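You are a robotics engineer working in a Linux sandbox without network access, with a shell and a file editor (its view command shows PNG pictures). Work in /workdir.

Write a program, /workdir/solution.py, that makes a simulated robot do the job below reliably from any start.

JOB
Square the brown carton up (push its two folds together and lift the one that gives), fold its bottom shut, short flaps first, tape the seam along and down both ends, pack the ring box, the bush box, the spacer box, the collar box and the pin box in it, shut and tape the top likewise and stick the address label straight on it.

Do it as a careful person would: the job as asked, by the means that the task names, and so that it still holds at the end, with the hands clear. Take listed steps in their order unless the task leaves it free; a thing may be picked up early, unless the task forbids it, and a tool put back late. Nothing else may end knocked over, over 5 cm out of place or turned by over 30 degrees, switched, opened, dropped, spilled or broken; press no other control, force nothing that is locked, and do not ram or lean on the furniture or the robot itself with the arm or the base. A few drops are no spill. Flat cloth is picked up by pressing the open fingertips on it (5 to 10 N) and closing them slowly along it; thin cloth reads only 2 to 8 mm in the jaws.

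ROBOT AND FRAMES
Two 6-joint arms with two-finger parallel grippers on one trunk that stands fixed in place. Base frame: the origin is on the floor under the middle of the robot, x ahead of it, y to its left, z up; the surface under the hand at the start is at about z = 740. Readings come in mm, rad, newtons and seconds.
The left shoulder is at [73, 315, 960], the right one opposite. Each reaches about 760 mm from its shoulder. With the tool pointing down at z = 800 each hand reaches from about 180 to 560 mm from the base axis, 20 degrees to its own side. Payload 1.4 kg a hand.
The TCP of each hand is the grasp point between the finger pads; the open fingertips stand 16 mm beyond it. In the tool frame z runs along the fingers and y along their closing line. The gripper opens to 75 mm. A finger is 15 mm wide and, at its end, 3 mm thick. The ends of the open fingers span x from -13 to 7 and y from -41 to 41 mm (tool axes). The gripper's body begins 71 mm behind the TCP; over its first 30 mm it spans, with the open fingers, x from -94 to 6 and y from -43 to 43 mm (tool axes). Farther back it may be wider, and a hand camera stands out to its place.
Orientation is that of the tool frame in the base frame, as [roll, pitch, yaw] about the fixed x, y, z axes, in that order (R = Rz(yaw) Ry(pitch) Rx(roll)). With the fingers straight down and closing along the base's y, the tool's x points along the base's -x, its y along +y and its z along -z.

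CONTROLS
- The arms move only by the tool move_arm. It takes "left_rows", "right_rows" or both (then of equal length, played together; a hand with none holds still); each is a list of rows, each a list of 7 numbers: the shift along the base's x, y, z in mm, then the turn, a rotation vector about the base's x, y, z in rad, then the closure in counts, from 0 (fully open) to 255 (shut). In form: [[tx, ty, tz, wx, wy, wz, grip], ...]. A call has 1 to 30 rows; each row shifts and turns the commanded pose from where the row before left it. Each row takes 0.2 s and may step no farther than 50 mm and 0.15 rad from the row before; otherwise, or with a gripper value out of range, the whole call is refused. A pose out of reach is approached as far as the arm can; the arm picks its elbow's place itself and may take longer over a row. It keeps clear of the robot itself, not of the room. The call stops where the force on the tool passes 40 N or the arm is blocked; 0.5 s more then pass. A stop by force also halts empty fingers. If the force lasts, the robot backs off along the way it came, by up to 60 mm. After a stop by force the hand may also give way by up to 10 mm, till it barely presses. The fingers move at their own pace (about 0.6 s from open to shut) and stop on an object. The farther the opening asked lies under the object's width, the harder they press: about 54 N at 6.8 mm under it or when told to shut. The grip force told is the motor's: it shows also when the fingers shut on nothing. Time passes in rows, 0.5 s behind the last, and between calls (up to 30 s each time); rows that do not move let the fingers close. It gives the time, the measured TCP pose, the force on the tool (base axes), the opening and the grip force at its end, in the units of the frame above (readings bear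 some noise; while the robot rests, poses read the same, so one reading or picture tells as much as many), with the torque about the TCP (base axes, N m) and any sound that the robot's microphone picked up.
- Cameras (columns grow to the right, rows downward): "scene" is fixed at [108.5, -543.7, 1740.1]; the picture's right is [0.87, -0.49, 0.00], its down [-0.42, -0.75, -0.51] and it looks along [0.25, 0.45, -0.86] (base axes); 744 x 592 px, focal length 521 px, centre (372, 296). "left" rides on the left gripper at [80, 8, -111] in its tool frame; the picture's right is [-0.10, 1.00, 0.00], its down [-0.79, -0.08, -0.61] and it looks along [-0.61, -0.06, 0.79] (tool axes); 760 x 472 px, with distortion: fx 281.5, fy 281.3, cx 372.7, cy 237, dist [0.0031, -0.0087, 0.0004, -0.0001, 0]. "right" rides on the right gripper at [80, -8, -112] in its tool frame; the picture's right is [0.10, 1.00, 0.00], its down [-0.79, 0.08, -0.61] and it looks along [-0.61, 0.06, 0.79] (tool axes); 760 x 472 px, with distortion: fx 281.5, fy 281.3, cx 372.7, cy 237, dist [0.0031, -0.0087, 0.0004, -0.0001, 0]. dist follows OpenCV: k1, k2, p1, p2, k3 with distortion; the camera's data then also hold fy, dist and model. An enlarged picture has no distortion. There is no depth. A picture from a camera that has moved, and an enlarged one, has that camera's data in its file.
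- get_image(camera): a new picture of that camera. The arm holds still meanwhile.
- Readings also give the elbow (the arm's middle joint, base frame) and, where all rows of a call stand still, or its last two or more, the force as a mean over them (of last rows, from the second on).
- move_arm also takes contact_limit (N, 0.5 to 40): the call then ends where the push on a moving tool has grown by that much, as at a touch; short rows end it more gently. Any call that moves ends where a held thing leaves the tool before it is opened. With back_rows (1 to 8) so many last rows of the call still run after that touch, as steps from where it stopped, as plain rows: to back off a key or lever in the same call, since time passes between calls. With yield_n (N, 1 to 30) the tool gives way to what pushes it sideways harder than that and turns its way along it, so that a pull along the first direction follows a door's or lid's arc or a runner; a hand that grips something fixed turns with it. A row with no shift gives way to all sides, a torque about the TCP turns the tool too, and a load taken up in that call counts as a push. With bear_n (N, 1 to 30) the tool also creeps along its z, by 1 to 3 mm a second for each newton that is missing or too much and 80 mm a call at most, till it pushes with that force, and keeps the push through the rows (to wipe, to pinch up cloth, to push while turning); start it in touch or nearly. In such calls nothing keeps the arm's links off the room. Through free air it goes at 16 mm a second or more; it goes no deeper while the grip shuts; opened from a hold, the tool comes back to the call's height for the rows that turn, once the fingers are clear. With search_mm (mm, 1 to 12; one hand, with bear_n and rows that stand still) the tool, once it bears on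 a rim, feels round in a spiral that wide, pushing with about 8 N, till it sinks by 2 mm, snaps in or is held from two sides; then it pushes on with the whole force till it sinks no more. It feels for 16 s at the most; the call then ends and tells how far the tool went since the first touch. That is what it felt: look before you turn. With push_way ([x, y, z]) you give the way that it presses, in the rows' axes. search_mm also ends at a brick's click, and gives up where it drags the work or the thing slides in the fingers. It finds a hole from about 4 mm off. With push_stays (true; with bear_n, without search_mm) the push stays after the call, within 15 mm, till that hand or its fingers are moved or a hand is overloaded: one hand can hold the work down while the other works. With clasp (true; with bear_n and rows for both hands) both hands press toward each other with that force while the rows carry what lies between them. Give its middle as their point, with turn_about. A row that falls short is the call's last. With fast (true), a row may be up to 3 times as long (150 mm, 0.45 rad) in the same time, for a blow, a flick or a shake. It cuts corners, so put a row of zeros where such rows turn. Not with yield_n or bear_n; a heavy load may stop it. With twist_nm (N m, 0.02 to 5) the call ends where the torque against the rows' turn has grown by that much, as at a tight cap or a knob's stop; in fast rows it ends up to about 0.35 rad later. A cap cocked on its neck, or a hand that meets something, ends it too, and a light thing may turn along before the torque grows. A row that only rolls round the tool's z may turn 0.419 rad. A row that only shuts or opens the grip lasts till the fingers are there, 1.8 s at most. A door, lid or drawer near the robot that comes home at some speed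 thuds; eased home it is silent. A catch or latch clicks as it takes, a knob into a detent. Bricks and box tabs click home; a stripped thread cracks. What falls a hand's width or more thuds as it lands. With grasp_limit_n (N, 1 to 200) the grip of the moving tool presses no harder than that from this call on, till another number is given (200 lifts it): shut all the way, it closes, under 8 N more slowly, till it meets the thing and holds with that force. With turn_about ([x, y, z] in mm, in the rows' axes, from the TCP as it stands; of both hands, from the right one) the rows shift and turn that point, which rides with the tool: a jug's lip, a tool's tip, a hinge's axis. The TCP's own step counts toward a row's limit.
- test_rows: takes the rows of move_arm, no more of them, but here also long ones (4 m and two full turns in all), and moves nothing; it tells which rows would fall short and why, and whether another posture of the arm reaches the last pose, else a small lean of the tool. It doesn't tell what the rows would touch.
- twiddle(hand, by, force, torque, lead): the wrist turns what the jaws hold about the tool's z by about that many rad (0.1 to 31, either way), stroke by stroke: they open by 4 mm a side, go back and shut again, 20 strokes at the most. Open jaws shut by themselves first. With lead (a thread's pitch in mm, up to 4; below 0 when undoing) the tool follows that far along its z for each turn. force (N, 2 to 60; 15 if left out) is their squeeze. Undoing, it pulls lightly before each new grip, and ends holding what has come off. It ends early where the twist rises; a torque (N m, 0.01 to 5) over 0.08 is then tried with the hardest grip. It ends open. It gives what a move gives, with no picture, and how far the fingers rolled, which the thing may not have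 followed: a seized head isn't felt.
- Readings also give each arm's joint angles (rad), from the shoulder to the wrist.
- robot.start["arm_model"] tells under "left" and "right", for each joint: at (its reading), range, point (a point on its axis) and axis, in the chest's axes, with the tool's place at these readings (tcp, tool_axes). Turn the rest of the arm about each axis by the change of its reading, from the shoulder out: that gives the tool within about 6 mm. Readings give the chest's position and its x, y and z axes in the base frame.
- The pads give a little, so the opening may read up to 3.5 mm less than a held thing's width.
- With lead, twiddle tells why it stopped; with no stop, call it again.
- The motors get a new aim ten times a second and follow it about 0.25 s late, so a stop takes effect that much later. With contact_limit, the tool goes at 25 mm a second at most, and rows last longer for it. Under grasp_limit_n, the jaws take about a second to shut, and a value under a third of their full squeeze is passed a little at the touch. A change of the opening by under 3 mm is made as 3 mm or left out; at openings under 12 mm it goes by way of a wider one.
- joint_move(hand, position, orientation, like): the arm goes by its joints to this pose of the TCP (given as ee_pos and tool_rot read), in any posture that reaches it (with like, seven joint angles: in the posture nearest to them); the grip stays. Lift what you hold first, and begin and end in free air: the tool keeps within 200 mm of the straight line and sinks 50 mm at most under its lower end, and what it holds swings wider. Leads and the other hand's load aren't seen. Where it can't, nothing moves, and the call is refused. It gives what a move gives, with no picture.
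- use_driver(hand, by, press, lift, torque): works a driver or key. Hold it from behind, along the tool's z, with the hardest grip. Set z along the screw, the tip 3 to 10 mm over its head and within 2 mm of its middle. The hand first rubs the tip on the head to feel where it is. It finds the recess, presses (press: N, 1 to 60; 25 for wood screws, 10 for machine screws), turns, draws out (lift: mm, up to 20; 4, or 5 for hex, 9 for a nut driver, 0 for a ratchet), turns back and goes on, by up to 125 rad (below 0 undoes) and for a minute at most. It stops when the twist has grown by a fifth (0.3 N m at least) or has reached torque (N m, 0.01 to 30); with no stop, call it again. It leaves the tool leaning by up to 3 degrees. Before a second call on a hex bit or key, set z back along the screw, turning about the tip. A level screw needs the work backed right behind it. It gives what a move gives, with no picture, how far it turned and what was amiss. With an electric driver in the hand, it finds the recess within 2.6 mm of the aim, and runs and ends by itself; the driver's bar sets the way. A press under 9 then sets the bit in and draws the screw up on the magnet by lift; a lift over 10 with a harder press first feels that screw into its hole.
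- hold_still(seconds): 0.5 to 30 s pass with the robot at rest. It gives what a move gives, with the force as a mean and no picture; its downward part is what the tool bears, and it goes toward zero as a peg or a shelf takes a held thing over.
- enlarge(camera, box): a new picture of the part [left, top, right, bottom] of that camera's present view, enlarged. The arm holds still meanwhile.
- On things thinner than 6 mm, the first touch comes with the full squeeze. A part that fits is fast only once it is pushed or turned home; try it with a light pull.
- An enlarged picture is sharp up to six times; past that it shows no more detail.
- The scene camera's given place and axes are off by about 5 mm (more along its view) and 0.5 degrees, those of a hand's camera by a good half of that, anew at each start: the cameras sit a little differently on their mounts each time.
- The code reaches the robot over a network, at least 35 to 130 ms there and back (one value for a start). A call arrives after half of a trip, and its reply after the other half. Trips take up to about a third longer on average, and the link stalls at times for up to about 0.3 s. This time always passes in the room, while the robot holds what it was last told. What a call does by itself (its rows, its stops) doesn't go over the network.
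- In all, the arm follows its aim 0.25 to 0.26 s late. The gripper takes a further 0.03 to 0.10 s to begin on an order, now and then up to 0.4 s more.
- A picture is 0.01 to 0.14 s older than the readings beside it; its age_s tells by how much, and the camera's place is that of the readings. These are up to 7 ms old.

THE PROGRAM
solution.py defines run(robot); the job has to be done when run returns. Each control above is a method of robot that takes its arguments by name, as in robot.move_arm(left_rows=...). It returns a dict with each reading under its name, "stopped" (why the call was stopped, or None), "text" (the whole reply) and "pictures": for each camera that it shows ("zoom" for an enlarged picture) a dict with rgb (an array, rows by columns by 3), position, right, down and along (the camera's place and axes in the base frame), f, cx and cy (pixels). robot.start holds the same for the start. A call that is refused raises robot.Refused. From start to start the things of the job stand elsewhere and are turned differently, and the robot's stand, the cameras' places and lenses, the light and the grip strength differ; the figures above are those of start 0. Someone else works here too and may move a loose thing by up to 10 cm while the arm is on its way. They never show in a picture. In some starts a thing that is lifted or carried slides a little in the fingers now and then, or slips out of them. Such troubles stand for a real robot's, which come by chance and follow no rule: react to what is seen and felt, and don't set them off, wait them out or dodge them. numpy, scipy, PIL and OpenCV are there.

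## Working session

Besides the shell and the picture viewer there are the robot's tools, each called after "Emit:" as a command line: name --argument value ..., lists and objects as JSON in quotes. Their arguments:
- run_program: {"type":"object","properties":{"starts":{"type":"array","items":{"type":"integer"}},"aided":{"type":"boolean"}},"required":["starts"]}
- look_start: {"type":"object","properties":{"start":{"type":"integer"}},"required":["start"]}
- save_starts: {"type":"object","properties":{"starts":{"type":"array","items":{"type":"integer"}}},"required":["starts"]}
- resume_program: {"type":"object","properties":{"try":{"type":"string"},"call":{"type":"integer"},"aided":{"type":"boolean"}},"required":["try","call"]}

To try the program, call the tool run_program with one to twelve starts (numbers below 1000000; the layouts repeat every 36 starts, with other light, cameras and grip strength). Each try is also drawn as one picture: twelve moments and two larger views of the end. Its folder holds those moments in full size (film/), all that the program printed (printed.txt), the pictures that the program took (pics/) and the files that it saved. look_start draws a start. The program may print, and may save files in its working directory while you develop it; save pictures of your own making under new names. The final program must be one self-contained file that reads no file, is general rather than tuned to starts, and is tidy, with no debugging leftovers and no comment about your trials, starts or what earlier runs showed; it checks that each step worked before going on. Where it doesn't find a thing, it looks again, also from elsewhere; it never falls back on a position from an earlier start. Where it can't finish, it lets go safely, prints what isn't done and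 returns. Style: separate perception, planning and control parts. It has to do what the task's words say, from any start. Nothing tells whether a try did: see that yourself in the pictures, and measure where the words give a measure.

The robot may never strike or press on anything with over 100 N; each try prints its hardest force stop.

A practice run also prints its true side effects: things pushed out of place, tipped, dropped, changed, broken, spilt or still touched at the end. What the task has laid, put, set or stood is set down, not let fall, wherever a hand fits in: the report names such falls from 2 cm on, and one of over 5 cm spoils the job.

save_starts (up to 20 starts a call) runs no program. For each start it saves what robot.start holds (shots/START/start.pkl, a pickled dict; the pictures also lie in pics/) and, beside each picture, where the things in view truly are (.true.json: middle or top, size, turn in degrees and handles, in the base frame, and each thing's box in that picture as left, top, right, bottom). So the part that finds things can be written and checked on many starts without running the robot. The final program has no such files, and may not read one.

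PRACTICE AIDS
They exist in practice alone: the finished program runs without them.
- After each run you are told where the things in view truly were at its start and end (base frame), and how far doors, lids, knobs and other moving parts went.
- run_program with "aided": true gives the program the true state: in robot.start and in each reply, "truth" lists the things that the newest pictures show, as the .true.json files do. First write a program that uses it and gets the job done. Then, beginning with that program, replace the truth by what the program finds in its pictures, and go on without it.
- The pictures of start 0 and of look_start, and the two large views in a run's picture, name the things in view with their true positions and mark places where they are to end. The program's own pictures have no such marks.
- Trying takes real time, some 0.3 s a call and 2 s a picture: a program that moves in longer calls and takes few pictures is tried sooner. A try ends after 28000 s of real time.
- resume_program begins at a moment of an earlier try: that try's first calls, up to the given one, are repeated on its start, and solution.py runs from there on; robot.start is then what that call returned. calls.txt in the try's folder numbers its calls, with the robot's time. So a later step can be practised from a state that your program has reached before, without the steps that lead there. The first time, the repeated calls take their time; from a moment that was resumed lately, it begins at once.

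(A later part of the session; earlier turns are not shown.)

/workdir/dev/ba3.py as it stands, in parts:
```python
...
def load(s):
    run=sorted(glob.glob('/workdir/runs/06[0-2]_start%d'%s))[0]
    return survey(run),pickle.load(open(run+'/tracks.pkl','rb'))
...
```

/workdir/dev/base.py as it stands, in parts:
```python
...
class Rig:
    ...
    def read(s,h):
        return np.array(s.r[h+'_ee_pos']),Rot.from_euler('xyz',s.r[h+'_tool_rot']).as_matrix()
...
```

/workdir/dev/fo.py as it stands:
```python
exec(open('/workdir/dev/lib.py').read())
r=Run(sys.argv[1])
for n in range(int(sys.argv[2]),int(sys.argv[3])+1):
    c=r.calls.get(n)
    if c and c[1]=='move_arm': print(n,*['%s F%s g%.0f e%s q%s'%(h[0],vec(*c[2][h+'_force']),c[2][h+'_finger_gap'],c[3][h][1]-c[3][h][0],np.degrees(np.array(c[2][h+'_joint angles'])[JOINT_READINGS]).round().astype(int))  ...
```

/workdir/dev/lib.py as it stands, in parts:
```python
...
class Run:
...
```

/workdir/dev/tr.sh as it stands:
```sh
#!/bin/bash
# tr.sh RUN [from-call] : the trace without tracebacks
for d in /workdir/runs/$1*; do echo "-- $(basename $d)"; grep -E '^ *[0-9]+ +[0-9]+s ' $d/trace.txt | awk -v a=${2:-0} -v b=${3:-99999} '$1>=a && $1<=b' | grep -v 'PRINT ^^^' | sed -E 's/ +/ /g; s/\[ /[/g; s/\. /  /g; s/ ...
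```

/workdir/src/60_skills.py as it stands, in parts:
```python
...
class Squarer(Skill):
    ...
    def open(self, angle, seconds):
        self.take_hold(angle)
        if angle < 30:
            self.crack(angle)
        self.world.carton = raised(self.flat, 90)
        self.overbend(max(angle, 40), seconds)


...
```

Emit:
run_program --starts '[14,16,18,13,30,9,23,2]' --aided true

```text
start 14: the program ran to its end; ended at 327 s after 186 calls; force stops 0; side effects: none; picture: runs/092_start14/film.png
truly, at the start (base frame, mm): brown carton middle [471.0, 98.0, 742.0], turned -65.0 degrees; ring box middle [451.0, 285.0, 760.0], turned -11.0 degrees; brown carton inside top [430.0, 79.0, 828.0], turned -65.0 degrees; bush box middle [405.0, 437.0, 757.0], turned -101.0 degrees; spacer box middle [716.0, 162.0, 755.0], turned 153.0 degrees; collar box middle [555.0, 312.0, 756.0], turned 116.0 degrees; pin box middle [527.0, -473.0, 754.0], turned 128.0 degrees; address label middle [668.0, 354.0, 815.0], turned -90.0 degrees; brown carton front bottom flap middle [386.0, 58.0, 742.0], turned to 0.0 degrees (shut 90.0, open 0.0); brown carton left bottom flap middle [374.0, 92.0, 749.0], turned to 0.0 degrees (shut 90.0, open 0.0); brown carton back bottom flap middle [458.0, -96.0, 752.0], turned to 0.0 degrees (shut 90.0, open 0.0); brown carton right bottom flap middle [476.0, -126.0, 745.0], turned to -0.0 degrees (shut 90.0, open 0.0); brown carton left wall middle [456.0, 130.0, 749.0], turned to 2.0 degrees (shut 90.0, open 0.0); brown carton back wall middle [543.0, -56.0, 752.0], turned to 178.0 degrees (shut 90.0, open 0.0); brown carton right wall middle [557.0, -88.0, 745.0], turned to 2.0 degrees (shut 90.0, open 0.0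); delivery note pad middle [580.0, 520.0, 746.0], turned -93.0 degrees
truly, at the end (base frame, mm): brown carton middle [482.0, -59.0, 742.0], turned -91.0 degrees; ring box middle [366.0, 337.0, 760.0], turned -1.0 degrees; bush box middle [405.0, 437.0, 757.0], turned -101.0 degrees; spacer box middle [489.0, 399.0, 771.0], turned -145.0 degrees; collar box middle [556.0, 378.0, 756.0], turned 117.0 degrees; pin box middle [527.0, -473.0, 754.0], turned 128.0 degrees; address label middle [668.0, 354.0, 815.0], turned -90.0 degrees; brown carton left bottom flap middle [395.0, 68.0, 829.0], turned to -0.0 degrees (shut 90.0, open 0.0); brown carton left wall middle [485.0, 66.0, 829.0], turned to 92.4 degrees (shut 90.0, open 0.0); brown carton back bottom flap middle [388.0, -50.0, 915.0], turned to -0.0 degrees (shut 90.0, open 0.0); brown carton left top flap middle [575.0, 63.0, 829.0], turned to 1.2 degrees (shut 90.0, open 0.0); brown carton back wall middle [482.0, -52.0, 915.0], turned to 87.6 degrees (shut 90.0, open 0.0); brown carton right bottom flap middle [390.0, -176.0, 828.0], turned to 0.0 degrees (shut 90.0, open 0.0); brown carton right wall middle [480.0, -178.0, 829.0], turned to 92.4 degrees (shut 90.0, open 0.0); brown carton back top flap middle [576.0, -54.0, 915.0], turned to 0.0 degrees (shut 90.0, open 0.0); brown carton front bottom flap middle [388.0, -57.0, 742.0], turned to 0.5 degrees (shut 90.0, open 0.0)
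truly, parts that move: brown carton front bottom flap turns from 90 (shut) to 0 (open) degrees: 0 at the start, 0 to 0.5 on the way, 0.5 at the end; brown carton left bottom flap turns from 90 (shut) to 0 (open) degrees: 0 at the start, 0 to 0 on the way, -0 at the end; brown carton back bottom flap turns from 90 (shut) to 0 (open) degrees: 0 at the start, -0.1 to 0 on the way, -0 at the end; brown carton right bottom flap turns from 90 (shut) to 0 (open) degrees: -0 at the start, -0 to -0 on the way, 0 at the end; brown carton left wall turns from 90 (shut) to 0 (open) degrees: 2 at the start, 2 to 135 on the way, 92.4 at the end; brown carton back wall turns from 90 (shut) to 0 (open) degrees: 178 at the start, 45 to 178 on the way, 87.6 at the end; brown carton right wall turns from 90 (shut) to 0 (open) degrees: 2 at the start, 2 to 135 on the way, 92.4 at the end; brown carton left top flap turns from 90 (shut) to 0 (open) degrees: 0 at the start, 0 to 1.6 on the way, 1.2 at the end

start 16: the program ran to its end; ended at 319 s after 189 calls; force stops 0; side effects: none; picture: runs/092_start16/film.png
truly, at the start (base frame, mm): brown carton middle [327.0, 95.0, 742.0], turned -66.0 degrees; ring box middle [323.0, 397.0, 760.0], turned -2.0 degrees; brown carton inside top [286.0, 76.0, 828.0], turned -66.0 degrees; bush box middle [246.0, 360.0, 757.0], turned -1.0 degrees; spacer box middle [581.0, 177.0, 755.0], turned -19.0 degrees; collar box middle [422.0, 287.0, 756.0], turned 171.0 degrees; pin box middle [312.0, -482.0, 754.0], turned 8.0 degrees; address label middle [514.0, 297.0, 815.0], turned -85.0 degrees; brown carton back bottom flap middle [311.0, -99.0, 752.0], turned to 0.0 degrees (shut 90.0, open 0.0); brown carton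 front bottom flap middle [241.0, 56.0, 742.0], turned to 0.0 degrees (shut 90.0, open 0.0); brown carton left bottom flap middle [230.0, 89.0, 749.0], turned to 0.0 degrees (shut 90.0, open 0.0); brown carton back wall middle [397.0, -60.0, 752.0], turned to 178.0 degrees (shut 90.0, open 0.0); brown carton left wall middle [312.0, 127.0, 749.0], turned to 2.0 degrees (shut 90.0, open 0.0); brown carton back top flap middle [482.0, -21.0, 752.0], turned to 0.0 degrees (shut 90.0, open 0.0); brown carton front top flap middle [412.0, 133.0, 742.0], turned to 0.0 degrees (shut 90.0, open 0.0); brown carton left top flap middle [394.0, 164.0, 749.0], turned to 0.0 degrees (shut 90.0, open 0.0)
truly, at the end (base frame, mm): brown carton middle [346.0, -66.0, 742.0], turned -95.0 degrees; ring box middle [323.0, 397.0, 760.0], turned -2.0 degrees; bush box middle [246.0, 360.0, 757.0], turned -1.0 degrees; spacer box middle [581.0, 177.0, 755.0], turned -19.0 degrees; collar box middle [300.0, 533.0, 756.0], turned 58.0 degrees; pin box middle [343.0, -470.0, 754.0], turned 89.0 degrees; address label middle [514.0, 297.0, 815.0], turned -85.0 degrees; brown carton right wall middle [336.0, -184.0, 829.0], turned to 92.2 degrees (shut 90.0, open 0.0); brown carton back wall middle [347.0, -59.0, 915.0], turned to 87.8 degrees (shut 90.0, open 0.0); brown carton right bottom flap middle [246.0, -176.0, 828.0], turned to 0.0 degrees (shut 90.0, open 0.0); brown carton back bottom flap middle [253.0, -51.0, 915.0], turned to 0.0 degrees (shut 90.0, open 0.0); brown carton right top flap middle [425.0, -191.0, 829.0], turned to -0.0 degrees (shut 90.0, open 0.0); brown carton left bottom flap middle [268.0, 67.0, 829.0], turned to 0.0 degrees (shut 90.0, open 0.0); brown carton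 left wall middle [357.0, 59.0, 829.0], turned to 92.2 degrees (shut 90.0, open 0.0); brown carton back top flap middle [440.0, -67.0, 915.0], turned to -0.0 degrees (shut 90.0, open 0.0); brown carton left top flap middle [447.0, 50.0, 829.0], turned to 1.3 degrees (shut 90.0, open 0.0)
truly, parts that move: brown carton back bottom flap turns from 90 (shut) to 0 (open) degrees: 0 at the start, 0 to 0 on the way, 0 at the end; brown carton front bottom flap turns from 90 (shut) to 0 (open) degrees: 0 at the start, 0 to 0.4 on the way, 0.4 at the end; brown carton left bottom flap turns from 90 (shut) to 0 (open) degrees: 0 at the start, 0 to 0 on the way, 0 at the end; brown carton back wall turns from 90 (shut) to 0 (open) degrees: 178 at the start, 45 to 178 on the way, 87.8 at the end; brown carton left wall turns from 90 (shut) to 0 (open) degrees: 2 at the start, 2 to 135 on the way, 92.2 at the end; brown carton back top flap turns from 90 (shut) to 0 (open) degrees: 0 at the start, 0 to 0 on the way, -0 at the end; brown carton front top flap turns from 90 (shut) to 0 (open) degrees: 0 at the start, 0 to 0 on the way, 0 at the end; brown carton left top flap turns from 90 (shut) to 0 (open) degrees: 0 at the start, 0 to 3.8 on the way, 1.3 at the end
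make room: stopped in row 5 (right hand): the held thing left the tool; the commanded pose is now the measured one

start 18: the program ran to its end; ended at 293 s after 171 calls; force stops 0; side effects: none; picture: runs/092_start18/film.png
truly, at the start (base frame, mm): brown carton middle [442.0, 62.0, 742.0], turned -94.0 degrees; ring box middle [419.0, 287.0, 760.0], turned 177.0 degrees; brown carton inside top [397.0, 65.0, 828.0], turned -94.0 degrees; bush box middle [378.0, 390.0, 757.0], turned -138.0 degrees; spacer box middle [662.0, 208.0, 755.0], turned 53.0 degrees; collar box middle [538.0, 272.0, 756.0], turned -30.0 degrees; pin box middle [490.0, -479.0, 754.0], turned 179.0 degrees; address label middle [634.0, 328.0, 815.0], turned -93.0 degrees; brown carton back bottom flap middle [337.0, -101.0, 752.0], turned to 0.0 degrees (shut 90.0, open 0.0); brown carton right bottom flap middle [338.0, -136.0, 745.0], turned to -0.0 degrees (shut 90.0, open 0.0); brown carton front bottom flap middle [348.0, 68.0, 742.0], turned to 0.0 degrees (shut 90.0, open 0.0); brown carton back wall middle [430.0, -107.0, 752.0], turned to 178.0 degrees (shut 90.0, open 0.0); brown carton left bottom flap middle [354.0, 103.0, 749.0], turned to 0.0 degrees (shut 90.0, open 0.0); brown carton right wall middle [428.0, -143.0, 745.0], turned to 2.0 degrees (shut 90.0, open 0.0); brown carton left wall middle [444.0, 97.0, 749.0], turned to 2.0 degrees (shut 90.0, open 0.0); brown carton back top flap middle [524.0, -114.0, 752.0], turned to 0.0 degrees (shut 90.0, open 0.0)
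truly, at the end (base frame, mm): brown carton middle [430.0, 32.0, 742.0], turned -90.0 degrees; ring box middle [331.0, 495.0, 760.0], turned -180.0 degrees; brown carton inside top [386.0, 31.0, 828.0], turned -90.0 degrees; bush box middle [378.0, 390.0, 757.0], turned -138.0 degrees; spacer box middle [635.0, 158.0, 755.0], turned 53.0 degrees; collar box middle [485.0, 383.0, 756.0], turned 1.0 degrees; pin box middle [490.0, -479.0, 754.0], turned 179.0 degrees; address label middle [634.0, 328.0, 815.0], turned -93.0 degrees; brown carton left bottom flap middle [339.0, 156.0, 829.0], turned to 0.0 degrees (shut 90.0, open 0.0); brown carton left wall middle [429.0, 156.0, 829.0], turned to 91.7 degrees (shut 90.0, open 0.0); brown carton left top flap middle [519.0, 156.0, 829.0], turned to 1.2 degrees (shut 90.0, open 0.0); brown carton back bottom flap middle [336.0, 36.0, 915.0], turned to 0.0 degrees (shut 90.0, open 0.0); brown carton back wall middle [430.0, 37.0, 915.0], turned to 88.3 degrees (shut 90.0, open 0.0); brown carton back top flap middle [524.0, 38.0, 915.0], turned to 0.0 degrees (shut 90.0, open 0.0); brown carton right bottom flap middle [341.0, -88.0, 829.0], turned to 0.1 degrees (shut 90.0, open 0.0); brown carton front bottom flap middle [336.0, 31.0, 742.0], turned to 0.7 degrees (shut 90.0, open 0.0)
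truly, parts that move: brown carton back bottom flap turns from 90 (shut) to 0 (open) degrees: 0 at the start, 0 to 0 on the way, 0 at the end; brown carton right bottom flap turns from 90 (shut) to 0 (open) degrees: -0 at the start, -0 to 0.1 on the way, 0.1 at the end; brown carton front bottom flap turns from 90 (shut) to 0 (open) degrees: 0 at the start, 0 to 0.7 on the way, 0.7 at the end; brown carton back wall turns from 90 (shut) to 0 (open) degrees: 178 at the start, 45 to 178 on the way, 88.3 at the end; brown carton left bottom flap turns from 90 (shut) to 0 (open) degrees: 0 at the start, 0 to 0 on the way, 0 at the end; brown carton right wall turns from 90 (shut) to 0 (open) degrees: 2 at the start, 2 to 135 on the way, 91.7 at the end; brown carton left wall turns from 90 (shut) to 0 (open) degrees: 2 at the start, 2 to 135 on the way, 91.7 at the end; brown carton back top flap turns from 90 (shut) to 0 (open) degrees: 0 at the start, 0 to 0 on the way, 0 at the end

start 13: the program ran to its end; ended at 292 s after 169 calls; force stops 0; side effects: none; picture: runs/092_start13/film.png
truly, at the start (base frame, mm): brown carton middle [375.0, 135.0, 742.0], turned -90.0 degrees; ring box middle [392.0, 317.0, 760.0], turned 78.0 degrees; brown carton inside top [330.0, 135.0, 828.0], turned -90.0 degrees; bush box middle [224.0, 469.0, 757.0], turned -28.0 degrees; spacer box middle [563.0, 213.0, 755.0], turned -28.0 degrees; collar box middle [413.0, 473.0, 756.0], turned -84.0 degrees; pin box middle [344.0, -390.0, 754.0], turned 96.0 degrees; address label middle [525.0, 380.0, 815.0], turned -90.0 degrees; brown carton back bottom flap middle [281.0, -35.0, 752.0], turned to 0.0 degrees (shut 90.0, open 0.0); brown carton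 back wall middle [375.0, -35.0, 752.0], turned to 178.0 degrees (shut 90.0, open 0.0); brown carton front bottom flap middle [281.0, 135.0, 742.0], turned to 0.0 degrees (shut 90.0, open 0.0); brown carton left bottom flap middle [285.0, 170.0, 749.0], turned to 0.0 degrees (shut 90.0, open 0.0); brown carton back top flap middle [469.0, -35.0, 752.0], turned to 0.0 degrees (shut 90.0, open 0.0); brown carton left wall middle [375.0, 170.0, 749.0], turned to 2.0 degrees (shut 90.0, open 0.0); brown carton front top flap middle [469.0, 135.0, 742.0], turned to 0.0 degrees (shut 90.0, open 0.0); brown carton left top flap middle [465.0, 170.0, 749.0], turned to 0.0 degrees (shut 90.0, open 0.0)
truly, at the end (base frame, mm): brown carton middle [423.0, -24.0, 742.0], turned -92.0 degrees; ring box middle [389.0, 356.0, 760.0], turned 90.0 degrees; bush box middle [224.0, 469.0, 757.0], turned -28.0 degrees; spacer box middle [251.0, 580.0, 755.0], turned -90.0 degrees; collar box middle [397.0, 447.0, 756.0], turned -83.0 degrees; pin box middle [344.0, -390.0, 754.0], turned 96.0 degrees; address label middle [525.0, 380.0, 815.0], turned -90.0 degrees; brown carton left bottom flap middle [338.0, 105.0, 829.0], turned to 0.0 degrees (shut 90.0, open 0.0); brown carton left wall middle [428.0, 101.0, 829.0], turned to 92.3 degrees (shut 90.0, open 0.0); brown carton back bottom flap middle [329.0, -13.0, 915.0], turned to 0.0 degrees (shut 90.0, open 0.0); brown carton back wall middle [423.0, -17.0, 915.0], turned to 87.7 degrees (shut 90.0, open 0.0); brown carton left top flap middle [518.0, 97.0, 829.0], turned to 1.2 degrees (shut 90.0, open 0.0); brown carton right bottom flap middle [328.0, -139.0, 828.0], turned to 0.0 degrees (shut 90.0, open 0.0); brown carton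 right wall middle [418.0, -142.0, 829.0], turned to 92.3 degrees (shut 90.0, open 0.0); label feeder middle [551.0, 380.0, 777.0], turned -90.0 degrees; brown carton back top flap middle [517.0, -21.0, 915.0], turned to -0.0 degrees (shut 90.0, open 0.0)
truly, parts that move: brown carton back bottom flap turns from 90 (shut) to 0 (open) degrees: 0 at the start, 0 to 0 on the way, 0 at the end; brown carton back wall turns from 90 (shut) to 0 (open) degrees: 178 at the start, 45 to 178 on the way, 87.7 at the end; brown carton front bottom flap turns from 90 (shut) to 0 (open) degrees: 0 at the start, 0 to 0.5 on the way, 0.5 at the end; brown carton left bottom flap turns from 90 (shut) to 0 (open) degrees: 0 at the start, 0 to 0 on the way, 0 at the end; brown carton back top flap turns from 90 (shut) to 0 (open) degrees: 0 at the start, 0 to 0 on the way, -0 at the end; brown carton left wall turns from 90 (shut) to 0 (open) degrees: 2 at the start, 2 to 135 on the way, 92.3 at the end; brown carton front top flap turns from 90 (shut) to 0 (open) degrees: 0 at the start, 0 to 0 on the way, 0 at the end; brown carton left top flap turns from 90 (shut) to 0 (open) degrees: 0 at the start, 0 to 1.8 on the way, 1.2 at the end

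start 30: the program ran to its end; ended at 263 s after 163 calls; force stops 0; side effects: none; picture: runs/092_start30/film.png
truly, at the start (base frame, mm): brown carton middle [366.0, 85.0, 742.0], turned -75.0 degrees; ring box middle [437.0, 385.0, 760.0], turned -9.0 degrees; brown carton inside top [323.0, 74.0, 828.0], turned -75.0 degrees; bush box middle [238.0, 245.0, 757.0], turned 166.0 degrees; spacer box middle [406.0, 291.0, 755.0], turned -64.0 degrees; collar box middle [274.0, 379.0, 756.0], turned 159.0 degrees; pin box middle [328.0, -472.0, 754.0], turned 108.0 degrees; address label middle [529.0, 347.0, 815.0], turned -91.0 degrees; brown carton back bottom flap middle [319.0, -103.0, 752.0], turned to 0.0 degrees (shut 90.0, open 0.0); brown carton front bottom flap middle [275.0, 61.0, 742.0], turned to 0.0 degrees (shut 90.0, open 0.0); brown carton left bottom flap middle [270.0, 96.0, 749.0], turned to 0.0 degrees (shut 90.0, open 0.0); brown carton back wall middle [409.0, -79.0, 752.0], turned to 178.0 degrees (shut 90.0, open 0.0); brown carton left wall middle [357.0, 119.0, 749.0], turned to 2.0 degrees (shut 90.0, open 0.0); brown carton back top flap middle [500.0, -55.0, 752.0], turned to 0.0 degrees (shut 90.0, open 0.0); delivery note pad middle [430.0, 520.0, 746.0], turned -93.0 degrees; brown carton front top flap middle [456.0, 109.0, 742.0], turned to 0.0 degrees (shut 90.0, open 0.0)
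truly, at the end (base frame, mm): brown carton middle [422.0, -55.0, 742.0], turned -93.0 degrees; ring box middle [394.0, 409.0, 760.0], turned -8.0 degrees; bush box middle [238.0, 245.0, 757.0], turned 166.0 degrees; spacer box middle [359.0, 326.0, 755.0], turned -60.0 degrees; collar box middle [274.0, 379.0, 756.0], turned 159.0 degrees; pin box middle [356.0, -424.0, 754.0], turned 118.0 degrees; address label middle [529.0, 347.0, 815.0], turned -91.0 degrees; brown carton left bottom flap middle [339.0, 74.0, 829.0], turned to 0.0 degrees (shut 90.0, open 0.0); brown carton left wall middle [429.0, 70.0, 829.0], turned to 92.2 degrees (shut 90.0, open 0.0); brown carton right bottom flap middle [326.0, -169.0, 829.0], turned to -0.0 degrees (shut 90.0, open 0.0); brown carton right wall middle [416.0, -174.0, 829.0], turned to 92.2 degrees (shut 90.0, open 0.0); brown carton back bottom flap middle [329.0, -44.0, 915.0], turned to 0.0 degrees (shut 90.0, open 0.0); brown carton left top flap middle [519.0, 64.0, 829.0], turned to 1.3 degrees (shut 90.0, open 0.0); brown carton back wall middle [423.0, -49.0, 915.0], turned to 87.8 degrees (shut 90.0, open 0.0); brown carton right top flap middle [506.0, -179.0, 829.0], turned to -0.0 degrees (shut 90.0, open 0.0); brown carton back top flap middle [516.0, -54.0, 915.0], turned to -0.2 degrees (shut 90.0, open 0.0)
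truly, parts that move: brown carton back bottom flap turns from 90 (shut) to 0 (open) degrees: 0 at the start, 0 to 0 on the way, 0 at the end; brown carton front bottom flap turns from 90 (shut) to 0 (open) degrees: 0 at the start, 0 to 0.2 on the way, 0.2 at the end; brown carton left bottom flap turns from 90 (shut) to 0 (open) degrees: 0 at the start, 0 to 0 on the way, 0 at the end; brown carton back wall turns from 90 (shut) to 0 (open) degrees: 178 at the start, 45 to 178 on the way, 87.8 at the end; brown carton left wall turns from 90 (shut) to 0 (open) degrees: 2 at the start, 2 to 135 on the way, 92.2 at the end; brown carton back top flap turns from 90 (shut) to 0 (open) degrees: 0 at the start, -0.2 to 0 on the way, -0.2 at the end; brown carton front top flap turns from 90 (shut) to 0 (open) degrees: 0 at the start, 0 to 0 on the way, 0 at the end; brown carton left top flap turns from 90 (shut) to 0 (open) degrees: 0 at the start, 0 to 1.4 on the way, 1.3 at the end
make room: stopped in row 3 (right hand): the held thing left the tool; the commanded pose is now the measured one

start 9: the program ran to its end; ended at 302 s after 180 calls; force stops 0; side effects: none; picture: runs/092_start9/film.png
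truly, at the start (base frame, mm): brown carton middle [343.0, 55.0, 742.0], turned -89.0 degrees; ring box middle [276.0, 280.0, 760.0], turned -7.0 degrees; brown carton inside top [298.0, 54.0, 828.0], turned -89.0 degrees; bush box middle [257.0, 414.0, 757.0], turned 160.0 degrees; spacer box middle [367.0, 281.0, 755.0], turned 151.0 degrees; collar box middle [361.0, 401.0, 756.0], turned 41.0 degrees; pin box middle [408.0, -464.0, 754.0], turned 99.0 degrees; address label middle [527.0, 333.0, 815.0], turned -100.0 degrees; brown carton front bottom flap middle [249.0, 53.0, 742.0], turned to 0.0 degrees (shut 90.0, open 0.0); brown carton left bottom flap middle [252.0, 88.0, 749.0], turned to 0.0 degrees (shut 90.0, open 0.0); brown carton left wall middle [342.0, 90.0, 749.0], turned to 2.0 degrees (shut 90.0, open 0.0); brown carton back bottom flap middle [253.0, -117.0, 752.0], turned to 0.0 degrees (shut 90.0, open 0.0); brown carton back wall middle [347.0, -115.0, 752.0], turned to 178.0 degrees (shut 90.0, open 0.0); brown carton left top flap middle [432.0, 92.0, 749.0], turned to 0.0 degrees (shut 90.0, open 0.0); label feeder middle [552.0, 328.0, 777.0], turned -100.0 degrees; brown carton front top flap middle [437.0, 57.0, 742.0], turned to 0.0 degrees (shut 90.0, open 0.0)
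truly, at the end (base frame, mm): brown carton middle [397.0, -55.0, 742.0], turned -95.0 degrees; ring box middle [276.0, 280.0, 760.0], turned -7.0 degrees; bush box middle [257.0, 414.0, 757.0], turned 160.0 degrees; spacer box middle [265.0, 549.0, 755.0], turned 149.0 degrees; collar box middle [361.0, 401.0, 756.0], turned 41.0 degrees; pin box middle [377.0, -456.0, 754.0], turned 151.0 degrees; address label middle [527.0, 333.0, 815.0], turned -100.0 degrees; brown carton left bottom flap middle [317.0, 77.0, 829.0], turned to 0.0 degrees (shut 90.0, open 0.0); brown carton left wall middle [407.0, 70.0, 829.0], turned to 92.2 degrees (shut 90.0, open 0.0); brown carton right bottom flap middle [297.0, -166.0, 829.0], turned to -0.0 degrees (shut 90.0, open 0.0); brown carton right wall middle [387.0, -173.0, 829.0], turned to 92.2 degrees (shut 90.0, open 0.0); brown carton back bottom flap middle [304.0, -41.0, 915.0], turned to 0.0 degrees (shut 90.0, open 0.0); brown carton left top flap middle [496.0, 62.0, 829.0], turned to 1.3 degrees (shut 90.0, open 0.0); brown carton back wall middle [397.0, -48.0, 915.0], turned to 87.8 degrees (shut 90.0, open 0.0); brown carton right top flap middle [477.0, -180.0, 829.0], turned to -0.0 degrees (shut 90.0, open 0.0); brown carton back top flap middle [491.0, -56.0, 915.0], turned to -0.1 degrees (shut 90.0, open 0.0)
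truly, parts that move: brown carton front bottom flap turns from 90 (shut) to 0 (open) degrees: 0 at the start, 0 to 0.1 on the way, 0.1 at the end; brown carton left bottom flap turns from 90 (shut) to 0 (open) degrees: 0 at the start, 0 to 0 on the way, 0 at the end; brown carton left wall turns from 90 (shut) to 0 (open) degrees: 2 at the start, 2 to 135 on the way, 92.2 at the end; brown carton back bottom flap turns from 90 (shut) to 0 (open) degrees: 0 at the start, 0 to 0 on the way, 0 at the end; brown carton back wall turns from 90 (shut) to 0 (open) degrees: 178 at the start, 45 to 178 on the way, 87.8 at the end; brown carton left top flap turns from 90 (shut) to 0 (open) degrees: 0 at the start, 0 to 1.4 on the way, 1.3 at the end; brown carton front top flap turns from 90 (shut) to 0 (open) degrees: 0 at the start, 0 to 0.1 on the way, 0 at the end; brown carton back top flap turns from 90 (shut) to 0 (open) degrees: 0 at the start, -0.1 to 0 on the way, -0.1 at the end
make room: stopped in row 6 (right hand): the held thing left the tool; the commanded pose is now the measured one

start 23: the program ran to its end; ended at 288 s after 169 calls; force stops 0; side effects: none; picture: runs/092_start23/film.png
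truly, at the start (base frame, mm): brown carton middle [410.0, 47.0, 742.0], turned -94.0 degrees; ring box middle [264.0, 212.0, 760.0], turned -83.0 degrees; brown carton inside top [365.0, 50.0, 828.0], turned -94.0 degrees; bush box middle [262.0, 460.0, 757.0], turned 39.0 degrees; spacer box middle [405.0, 247.0, 755.0], turned -28.0 degrees; collar box middle [301.0, 323.0, 756.0], turned -87.0 degrees; pin box middle [323.0, -506.0, 754.0], turned 132.0 degrees; address label middle [522.0, 280.0, 815.0], turned -97.0 degrees; brown carton back bottom flap middle [305.0, -116.0, 752.0], turned to 0.0 degrees (shut 90.0, open 0.0); brown carton right bottom flap middle [307.0, -152.0, 745.0], turned to -0.0 degrees (shut 90.0, open 0.0); brown carton back wall middle [399.0, -123.0, 752.0], turned to 178.0 degrees (shut 90.0, open 0.0); brown carton front bottom flap middle [316.0, 53.0, 742.0], turned to 0.0 degrees (shut 90.0, open 0.0); brown carton right wall middle [397.0, -158.0, 745.0], turned to 2.0 degrees (shut 90.0, open 0.0); brown carton left bottom flap middle [322.0, 88.0, 749.0], turned to 0.0 degrees (shut 90.0, open 0.0); label feeder middle [548.0, 277.0, 777.0], turned -97.0 degrees; brown carton left wall middle [412.0, 82.0, 749.0], turned to 2.0 degrees (shut 90.0, open 0.0)
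truly, at the end (base frame, mm): brown carton middle [352.0, -45.0, 742.0], turned -90.0 degrees; ring box middle [228.0, 244.0, 760.0], turned -59.0 degrees; bush box middle [262.0, 460.0, 757.0], turned 39.0 degrees; spacer box middle [211.0, 353.0, 755.0], turned 91.0 degrees; collar box middle [301.0, 323.0, 756.0], turned -87.0 degrees; pin box middle [355.0, -471.0, 754.0], turned 151.0 degrees; address label middle [522.0, 280.0, 815.0], turned -97.0 degrees; brown carton right wall middle [353.0, -163.0, 829.0], turned to 92.3 degrees (shut 90.0, open 0.0); brown carton back wall middle [352.0, -38.0, 915.0], turned to 87.7 degrees (shut 90.0, open 0.0); brown carton right bottom flap middle [263.0, -163.0, 828.0], turned to 0.1 degrees (shut 90.0, open 0.0); brown carton back bottom flap middle [258.0, -38.0, 915.0], turned to 0.0 degrees (shut 90.0, open 0.0); brown carton left bottom flap middle [262.0, 80.0, 829.0], turned to 0.0 degrees (shut 90.0, open 0.0); brown carton right top flap middle [443.0, -163.0, 828.0], turned to 0.0 degrees (shut 90.0, open 0.0); brown carton left wall middle [352.0, 81.0, 829.0], turned to 92.3 degrees (shut 90.0, open 0.0); brown carton back top flap middle [446.0, -37.0, 915.0], turned to 0.0 degrees (shut 90.0, open 0.0); brown carton left top flap middle [442.0, 80.0, 829.0], turned to 1.3 degrees (shut 90.0, open 0.0)
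truly, parts that move: brown carton back bottom flap turns from 90 (shut) to 0 (open) degrees: 0 at the start, 0 to 0 on the way, 0 at the end; brown carton right bottom flap turns from 90 (shut) to 0 (open) degrees: -0 at the start, -0 to 0.1 on the way, 0.1 at the end; brown carton back wall turns from 90 (shut) to 0 (open) degrees: 178 at the start, 45 to 178 on the way, 87.7 at the end; brown carton front bottom flap turns from 90 (shut) to 0 (open) degrees: 0 at the start, 0 to 0 on the way, 0 at the end; brown carton right wall turns from 90 (shut) to 0 (open) degrees: 2 at the start, 2 to 135 on the way, 92.3 at the end; brown carton left bottom flap turns from 90 (shut) to 0 (open) degrees: 0 at the start, 0 to 0 on the way, 0 at the end; brown carton left wall turns from 90 (shut) to 0 (open) degrees: 2 at the start, 2 to 135 on the way, 92.3 at the end; brown carton left top flap turns from 90 (shut) to 0 (open) degrees: 0 at the start, 0 to 1.3 on the way, 1.3 at the end

start 2: the program ran to its end; ended at 360 s after 226 calls; force stops 0; side effects: none; picture: runs/092_start2/film.png
truly, at the start (base frame, mm): brown carton middle [464.0, -27.0, 742.0], turned -93.0 degrees; ring box middle [379.0, 353.0, 760.0], turned 102.0 degrees; brown carton inside top [420.0, -24.0, 828.0], turned -93.0 degrees; bush box middle [377.0, 196.0, 757.0], turned -134.0 degrees; spacer box middle [466.0, 216.0, 755.0], turned 0.0 degrees; collar box middle [528.0, 309.0, 756.0], turned 64.0 degrees; pin box middle [407.0, -626.0, 754.0], turned -5.0 degrees; address label middle [632.0, 243.0, 815.0], turned -83.0 degrees; brown carton back bottom flap middle [360.0, -191.0, 752.0], turned to 0.0 degrees (shut 90.0, open 0.0); brown carton front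 bottom flap middle [371.0, -21.0, 742.0], turned to 0.0 degrees (shut 90.0, open 0.0); brown carton left bottom flap middle [377.0, 14.0, 749.0], turned to 0.0 degrees (shut 90.0, open 0.0); brown carton back wall middle [454.0, -196.0, 752.0], turned to 178.0 degrees (shut 90.0, open 0.0); brown carton left wall middle [466.0, 8.0, 749.0], turned to 2.0 degrees (shut 90.0, open 0.0); brown carton back top flap middle [548.0, -202.0, 752.0], turned to 0.0 degrees (shut 90.0, open 0.0); brown carton front top flap middle [558.0, -32.0, 742.0], turned to 0.0 degrees (shut 90.0, open 0.0); brown carton left top flap middle [556.0, 3.0, 749.0], turned to 0.0 degrees (shut 90.0, open 0.0)
truly, at the end (base frame, mm): brown carton middle [418.0, 17.0, 742.0], turned -88.0 degrees; ring box middle [378.0, 397.0, 760.0], turned 92.0 degrees; bush box middle [307.0, 340.0, 757.0], turned -178.0 degrees; spacer box middle [306.0, 452.0, 755.0], turned 2.0 degrees; collar box middle [376.0, 470.0, 756.0], turned 90.0 degrees; pin box middle [323.0, -484.0, 754.0], turned -28.0 degrees; address label middle [632.0, 243.0, 815.0], turned -83.0 degrees; brown carton left wall middle [414.0, 142.0, 829.0], turned to 92.2 degrees (shut 90.0, open 0.0); brown carton left bottom flap middle [324.0, 139.0, 829.0], turned to 0.0 degrees (shut 90.0, open 0.0); brown carton left top flap middle [504.0, 145.0, 829.0], turned to 1.3 degrees (shut 90.0, open 0.0); brown carton back wall middle [418.0, 24.0, 915.0], turned to 87.8 degrees (shut 90.0, open 0.0); brown carton back bottom flap middle [324.0, 21.0, 915.0], turned to 0.0 degrees (shut 90.0, open 0.0); brown carton back top flap middle [512.0, 27.0, 915.0], turned to -0.0 degrees (shut 90.0, open 0.0); brown carton right bottom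 flap middle [332.0, -104.0, 828.0], turned to -0.0 degrees (shut 90.0, open 0.0); brown carton right wall middle [422.0, -101.0, 829.0], turned to 92.2 degrees (shut 90.0, open 0.0); brown carton front bottom flap middle [324.0, 14.0, 742.0], turned to 0.8 degrees (shut 90.0, open 0.0)
truly, parts that move: brown carton back bottom flap turns from 90 (shut) to 0 (open) degrees: 0 at the start, 0 to 0 on the way, 0 at the end; brown carton front bottom flap turns from 90 (shut) to 0 (open) degrees: 0 at the start, 0 to 0.8 on the way, 0.8 at the end; brown carton left bottom flap turns from 90 (shut) to 0 (open) degrees: 0 at the start, 0 to 0 on the way, 0 at the end; brown carton back wall turns from 90 (shut) to 0 (open) degrees: 178 at the start, 45 to 178 on the way, 87.8 at the end; brown carton left wall turns from 90 (shut) to 0 (open) degrees: 2 at the start, 2 to 135 on the way, 92.2 at the end; brown carton back top flap turns from 90 (shut) to 0 (open) degrees: 0 at the start, 0 to 0 on the way, -0 at the end; brown carton front top flap turns from 90 (shut) to 0 (open) degrees: 0 at the start, 0 to 0 on the way, 0 at the end; brown carton left top flap turns from 90 (shut) to 0 (open) degrees: 0 at the start, 0 to 1.8 on the way, 1.3 at the end
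make room: stopped in row 5 (right hand): the held thing left the tool; the commanded pose is now the measured one
```

```bash
cd /workdir; for s in 16 30 9 2; do grep -B5 -A6 "left the tool" runs/092_start$s/trace.txt | head -12| cut -c1-150; echo; done; W=150 dev/tr.sh 092_start14 62 150
```

```text
  96   161s > pick left lean 12 gap 71 [377.9 296.7 756. ]/81  2.5 [377.9 296.7 756. ]
 104   172s    gap 50.0
 104   172s > put left lean 12 gap 71 [284. 536. 756.]/-30
 117   198s red tape gun [ 325.6 -305.6  769. ] -7 err [-3.6  0.6  0. ] -0.0 tilt 0
 117   198s > pick right lean 0 gap 54 [ 325.6 -305.6  769. ]/-7  4.0 [ 426.7 -302.1  769. ]
 122   208s   !! stopped stopped in row 5 (right hand): the held thing left the tool; the commanded pose is now the measured one ('left', array([-0.2,
 122   208s PRINT make room: stopped in row 5 (right hand): the held thing left the tool; the commanded pose is now the measured one
 122   208s > recover
 128   213s red tape gun [ 331.2 -302.3  769. ] -9 err [-3.7  0.3  0. ] 0.3 tilt 0
 133   219s red tape gun [ 331.3 -302.2  769. ] -9 err [-3.7  0.4  0. ] 0.3 tilt 0
 133   219s > pick right lean 0 gap 54 [ 331.3 -302.2  769. ]/-9  4.0 [ 432.4 -303.4  769. ]
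 139   229s    gap 21.8

  62    76s == 1 make room
  66   111s pin box [ 322.4 -471.4  754. ] 18 err [ 0.3 -1.4  0. ] -0.4 tilt 0
  66   111s > pick right lean 0 gap 61 [ 322.4 -471.4  754. ]/18  2.5 [ 322.4 -471.4  754. ]
  72   120s    gap 39.6
  72   120s > put right lean 0 gap 61 [ 354. -410.  754.]/30
  73   122s   !! stopped stopped in row 3 (right hand): the held thing left the tool; the commanded pose is now the measured one ('left', array([0.4, 
  73   122s PRINT make room: stopped in row 3 (right hand): the held thing left the tool; the commanded pose is now the measured one
  73   122s > recover
  79   128s pin box [ 348.9 -422.2  754. ] 28 err [-1.2 -0.2  0. ] -0.3 tilt 0
  83   134s spacer box [400.3 291.9 755. ] 25 err [-0.5 -1.1  0. ] -0.7 tilt 0
  83   134s > pick left lean 12 gap 67 [400.3 291.9 755. ]/25  2.5 [400.3 291.9 755. ]
  89   142s    gap 45.5

  74   127s > put left lean 12 gap 67 [256. 550. 755.]/60
  87   147s red tape gun [ 361.3 -346.7  769. ] 2 err [-6.   3.2  0. ] -0.0 tilt 0
  87   147s > pick right lean 0 gap 54 [ 361.3 -346.7  769. ]/2  4.0 [ 460.7 -328.3  769. ]
  92   156s    gap 21.8
  92   156s > put right lean 0 gap 54 [ 310. -420.  769.]/-110
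  93   159s   !! stopped stopped in row 6 (right hand): the held thing left the tool; the commanded pose is now the measured one ('left', array([ 0.4,
  93   159s PRINT make room: stopped in row 6 (right hand): the held thing left the tool; the commanded pose is now the measured one
  93   159s > recover
  99   164s red tape gun [ 366.8 -419.5  769. ] 6 err [-8.2  4.7  0. ] -1.0 tilt 0
 104   170s red tape gun [ 368.8 -422.9  769. ] 7 err [-6.8  3.2  0. ] 0.2 tilt 0
 104   170s > pick right lean 0 gap 54 [ 368.8 -422.9  769. ]/7  4.0 [ 466.2 -395.6  769. ]
 111   182s    gap 21.8

 137   214s > pick left lean 25 gap 71 [525.9 289.6 756. ]/155  2.5 [525.9 289.6 756. ]
 144   224s    gap 49.9
 144   224s > put left lean 25 gap 71 [382. 452. 756.]/180
 157   246s red tape gun [ 446.  -468.4  769. ] -10 err [-3.5  1.9  0. ] -0.5 tilt 0
 157   246s > pick right lean 0 gap 54 [ 446.  -468.4  769. ]/-10  4.0 [ 547.1 -471.6  769. ]
 164   257s   !! stopped stopped in row 5 (right hand): the held thing left the tool; the commanded pose is now the measured one ('left', array([1.4, 
 164   257s PRINT make room: stopped in row 5 (right hand): the held thing left the tool; the commanded pose is now the measured one
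 164   257s > recover
 170   263s red tape gun [ 438.7 -483.4  769. ] -9 err [-2.4  2.2  0. ] -0.5 tilt 0
 175   269s red tape gun [ 437.7 -483.4  769. ] -10 err [-3.4  1.9  0. ] -0.7 tilt 0
 175   269s > pick right lean 0 gap 54 [ 437.7 -483.4  769. ]/-10  4.0 [ 538.8 -485.3  769. ]
 182   280s    gap 21.8

-- 092_start14
 62 82s carton [499.9 29.1 26.4] z 747 up 0.00 shear -87.7 l=-1 r=1 n=1 f=1 fit 0.86 moved [-1.5 0.1 -0.1] | bb=0 fb=0 lb=0 rb=-0 lt=0 bw=178 lw=2 rw=
 62 82s gauge [-6.8 -2.6 0 ] 1.2343964251967579 4.488556393678493
 62 82s flat [462.1 105.2 740 ] 26.4 gun [444.1 -334.5 769 ] 11.33418919867737 label [652.6 364.1 815 ] {'ring box': array([438.7, 291 ]), 'bush box':
 62 82s layout [470 -60 0] [420 0 0] [465 -115 42] [460 -50 0] [430 0 0] [460 -85 36] [370 -360 769.] -80.0
 62 82s == 1 make room
 66 117s ring box [437.6 290.4 760 ] 80 err [-0.3 -1.6 0 ] -0.3 tilt 0
 66 117s > pick left lean 0 gap 75 [437.6 290.4 760 ]/80 2.5 [437.6 290.4 760 ]
 73 127s gap 53.8
 73 127s > put left lean 0 gap 75 [354 340 760.]/90
 86 145s red tape gun [446.3 -333.6 769 ] 11 err [-0.6 4.5 0 ] -0.1 tilt 0
 86 145s > pick right lean 0 gap 54 [446.3 -333.6 769 ]/11 4.0 [541.5 -299.5 769 ]
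 93 156s gap 21.8
 93 156s > put right lean 0 gap 54 [370 -360 769.]/-80
 105 182s spacer box [703.4 175.8 755 ] 65 err [-2.1 0.9 0 ] 0.3 tilt 0
 105 182s > draw left lean 38 gap 0 [703.4 175.8 755 ]/65 [600.5 235.2 755 ]/64
 116 200s spacer box [594.1 237.3 755 ] 60 err [-0 -0.1 0 ] -0.5 tilt 0
 121 215s spacer box [595.9 237.9 755 ] 61 err [1.8 0.5 0 ] 0.7 tilt 0
 121 215s > pick left lean 12 gap 67 [595.9 237.9 755 ]/61 2.5 [595.9 237.9 755 ]
 128 225s gap 45.6
 128 225s > put left lean 12 gap 67 [480 396 755.]/120
 136 237s == 2 square the carton up
 137 239s !! reach right [551 -93.8 810.8] [22.5 77 18.6 72.7 89.5 1.4] 0.3
 138 244s !! reach right [545.3 -76.5 811.1] [24.6 78.7 15 74.2 89.2 -1.7] 0.0
 142 248s carton [499.8 35 26.8] z 748 up 0.00 shear -86.3 l=-0 r=0 n=-0 f=-0 fit 0.65 moved [-0.1 5.9 0.4] err [1.2 6.2 0.9] | bb=0 fb=0 lb=0 rb=-0 f
 146 252s carton [500.5 34.7 26.7] z 747 up 0.01 shear -86.8 l=-1 r=-0 n=-1 f=-0 fit 0.75 moved [0.6 5.6 0.3] | bb=0 fb=0 lb=0 rb=-0 lt=0 bw=178 lw=2 
 149 256s collar box [541.6 385.5 756 ] 28 err [0.7 -1.8 0 ] -0.4 tilt 0
 149 256s > drag 
 150 258s !! reach right [535.2 -65.5 843.7] [26.2 72.8 19.6 74.8 89.5 -1.2] 0.4
```

```bash
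cd /workdir && python3 dev/fo.py 092_start14 129 136 left; python3 - <<'EOF'
exec(open('/workdir/dev/lib.py').read())
r=Run('092_start14')
for n in sorted(r.truths):
    t=r.truths[n].get('collar box')
    if n>60 and n<150 and t: print(n,t['centre'],end='; ')
out=[]
for d in sorted(glob.glob('/workdir/runs/091_*'))+sorted(glob.glob('/workdir/runs/092_*')):
    try: log=pickle.load(open(d+'/log.pkl','rb'))
    except Exception: continue
    C={c[0]:c for c in log['calls']}
    L=open(d+'/trace.txt').read().split('\n')
    for i,l in enumerate(L):
        if '> put' in l:
            h=l.split()[4]; n0=int(l.split()[0]); ns=[n for n in range(n0+1,n0+10) if n in C]
            zs=[(C[n][3][h][0][2],C[n][3][h][1][2]-C[n][3][h][0][2]) for n in ns]
            k=int(np.argmin([z for z,_ in zs])); 
            if k+1<len(zs): out.append((round(float(zs[k+1][1]),1),d[-7:],n0))
print(); print(sorted(out)[::-1][:8],len(out),sorted(out)[:3])
EOF
grep -c "left the tool" runs/09[01]*/trace.txt | tr '\n' ' '
```

```text
129 l F[11.  -0.5 -2.1] g46 e[-0.5 -0.3  2.9] q[ -3  50  72  60 102 -68]
130 l F[-0.5 -2.2  7.3] g46 e[-0.9 -0.6 17.7] q[ -3  52  74  56 102 -67]
131 l F[-4.5 -2.8 12.2] g46 e[-0.5 -0.6 16.3] q[ -3  52  74  56 102 -67]
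132 l F[ 2.  -3.6 15. ] g46 e[ 0.3 -0.  16.4] q[ -3  52  74  56 102 -67]
133 l F[ 2.7 -2.9 12.4] g46 e[ 0.2  0.3 31.5] q[ -3  52  74  56 103 -67]
134 l F[-1.  -2.6 13.5] g46 e[ 0.2  0.4 30.5] q[ -3  52  74  56 103 -67]
135 l F[ 2.4 -1.1  4.7] g58 e[-3.   0.3  3.8] q[ -3  55  75  53 102 -67]
136 l F[-2.   0.9 -3.9] g58 e[-0.4  0.9 -2.3] q[ -2  52  70  61 102 -66]
61 [555.0, 312.0, 756.0]; 62 [555.0, 312.0, 756.0]; 66 [555.0, 312.0, 756.0]; 86 [555.0, 312.0, 756.0]; 105 [556.0, 377.0, 756.0]; 113 [556.0, 377.0, 756.0]; 116 [556.0, 377.0, 756.0]; 121 [556.0, 377.0, 756.0]; 141 [556.0, 378.0, 756.0]; 142 [556.0, 378.0, 756.0]; 145 [556.0, 378.0, 756.0]; 146 [556.0, 378.0, 756.0]; 149 [556.0, 378.0, 756.0]; 
[(30.5, 'start14', 128), (15.1, '_start5', 272), (9.2, '_start9', 111), (8.2, 'start13', 90), (7.5, '_start5', 393), (7.2, '_start5', 364), (6.9, '_start2', 73), (4.5, 'start30', 88)] 65 [(-3.2, '_start8', 679), (-1.8, '_start8', 278), (-1.5, '_start8', 344)]
runs/090_start1/trace.txt:0 runs/091_start13/trace.txt:0 runs/091_start16/trace.txt:0 runs/091_start19/trace.txt:0 runs/091_start2/trace.txt:0 runs/091_start23/trace.txt:0 runs/091_start27/trace.txt:0 runs/091_start30/trace.txt:0 runs/091_start5/trace.txt:0 runs/091_start8/trace.txt:0 runs/091_start9/trace.txt:0 
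```

```bash
cd /workdir && grep -l "left the tool" runs/*/trace.txt runs/*/printed.txt | cut -d/ -f2 | sort -u | tr '\n' ' '; python3 - <<'EOF'
exec(open('/workdir/dev/lib.py').read())
for name,a,b in (('092_start16',119,123),('092_start16',137,141),('092_start30',70,74),('092_start9',90,94),('092_start2',162,165)):
    r=Run(name); print(name)
    for n in range(a,b):
        c=r.calls[n]; print('  ',n,'%.1f'%c[2]['time_s'],c[3]['right'][0],c[3]['right'][1]-c[3]['right'][0],c[2].get('right_force'),c[2].get('right_finger_gap'),c[2].get('right_grasp_force'),[l for l in c[2]['text'].split('\n') if l.startswith('heard')])
EOF
grep -n "pick\|put\|gap" runs/091_start9/trace.txt | cut -c1-120 | head
```

```text
067_start1 082_start1 092_start16 092_start2 092_start30 092_start9 092_start16
   119 201.8 [ 335.6 -306.7  810. ] [-0.6  0.7  0. ] [1.3, 1.1, 2.8] 54.8 0.0 []
   120 203.6 [ 335.6 -306.7  769. ] [ 0.6 -1.4  0.6] [1.5, 0.4, 2.8] 54.8 0.0 []
   121 205.2 [ 335.6 -306.7  769. ] [ 0.9 -1.5 -0.4] [-1.5, 1.6, 5.5] 21.8 58.2 []
   122 207.6 [ 335.6 -306.7  829. ] [12.1 -1.2  5.3] [-0.4, 0.4, 0.3] 0.0 44.0 []
092_start16
   137 226.0 [ 341.2 -303.8  769. ] [1.1 0.1 2.2] [1.3, -0.5, 3.1] 54.0 0.1 []
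   138 227.6 [ 341.2 -303.8  769. ] [1.5 0.1 1.7] [1.3, -0.5, 4.2] 21.8 57.8 []
   139 229.1 [ 341.2 -303.8  829. ] [-3.5 -0.8 -2.1] [-1.2, 0.9, -8.3] 21.8 57.6 []
   140 234.8 [ 268.3 -429.8  819. ] [-1.4  1.6  0.9] [1.6, 0.4, -0.3] 21.8 57.9 []
092_start30
   70 116.7 [ 322.4 -471.4  765. ] [-0.1 -0.1  0.9] [0.3, -1.7, 3.3] 61.1 0.0 []
   71 118.1 [ 322.4 -471.4  765. ] [ 0.6 -0.9  0.9] [-2.5, -1.2, 3.6] 39.6 49.8 []
   72 119.7 [ 322.4 -471.4  825. ] [ 0.4 -0.5 -1.4] [-0.9, -0.3, -6.4] 39.6 49.6 []
   73 121.5 [ 354. -410.  815.] [ 1.3 -1.4  4.6] [-0.5, -0.2, -0.5] 0.0 37.2 []
092_start9
   90 152.5 [ 371.3 -346.3  769. ] [-0.3  0.1 -0.3] [0.4, 1.0, 3.7] 54.1 0.1 []
   91 154.6 [ 371.3 -346.3  769. ] [-0.3  0.1 -1. ] [-1.4, 1.4, 4.7] 21.8 55.3 []
   92 156.2 [ 371.3 -346.3  829. ] [-2.7  0.1 -3.5] [0.0, 1.7, -8.1] 21.8 55.1 []
   93 158.7 [ 306.6 -429.4  819. ] [113.6  30.8  84.1] [1.3, 0.0, 0.0] 0.0 40.5 []
092_start2
   162 253.6 [ 455.8 -470.2  769. ] [-0.9 -0.7  1.2] [-0.2, -0.4, 2.9] 54.6 0.0 []
   163 255.1 [ 455.8 -470.2  769. ] [-0.1 -0.1  1.1] [-0.3, -1.4, 3.9] 21.8 52.1 []
   164 257.4 [ 455.8 -470.2  829. ] [11.7 -4.7 16.8] [0.2, -1.3, -0.2] 0.0 40.7 []
8:  66   116s > pick left lean 12 gap 68 [360.4 285.  755. ]/61  2.5 [360.4 285.  755. ]
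9:  73   126s    gap 45.8
10:  73   126s > put left lean 12 gap 68 [256. 552. 755.]/90
12:  85   145s > pick right lean 0 gap 50 [ 361.2 -346.9  769. ]/2  4.0 [ 460.6 -328.4  769. ]
13:  91   155s    gap 21.8
14:  91   155s > put right lean 0 gap 50 [ 310. -420.  769.]/-110
```

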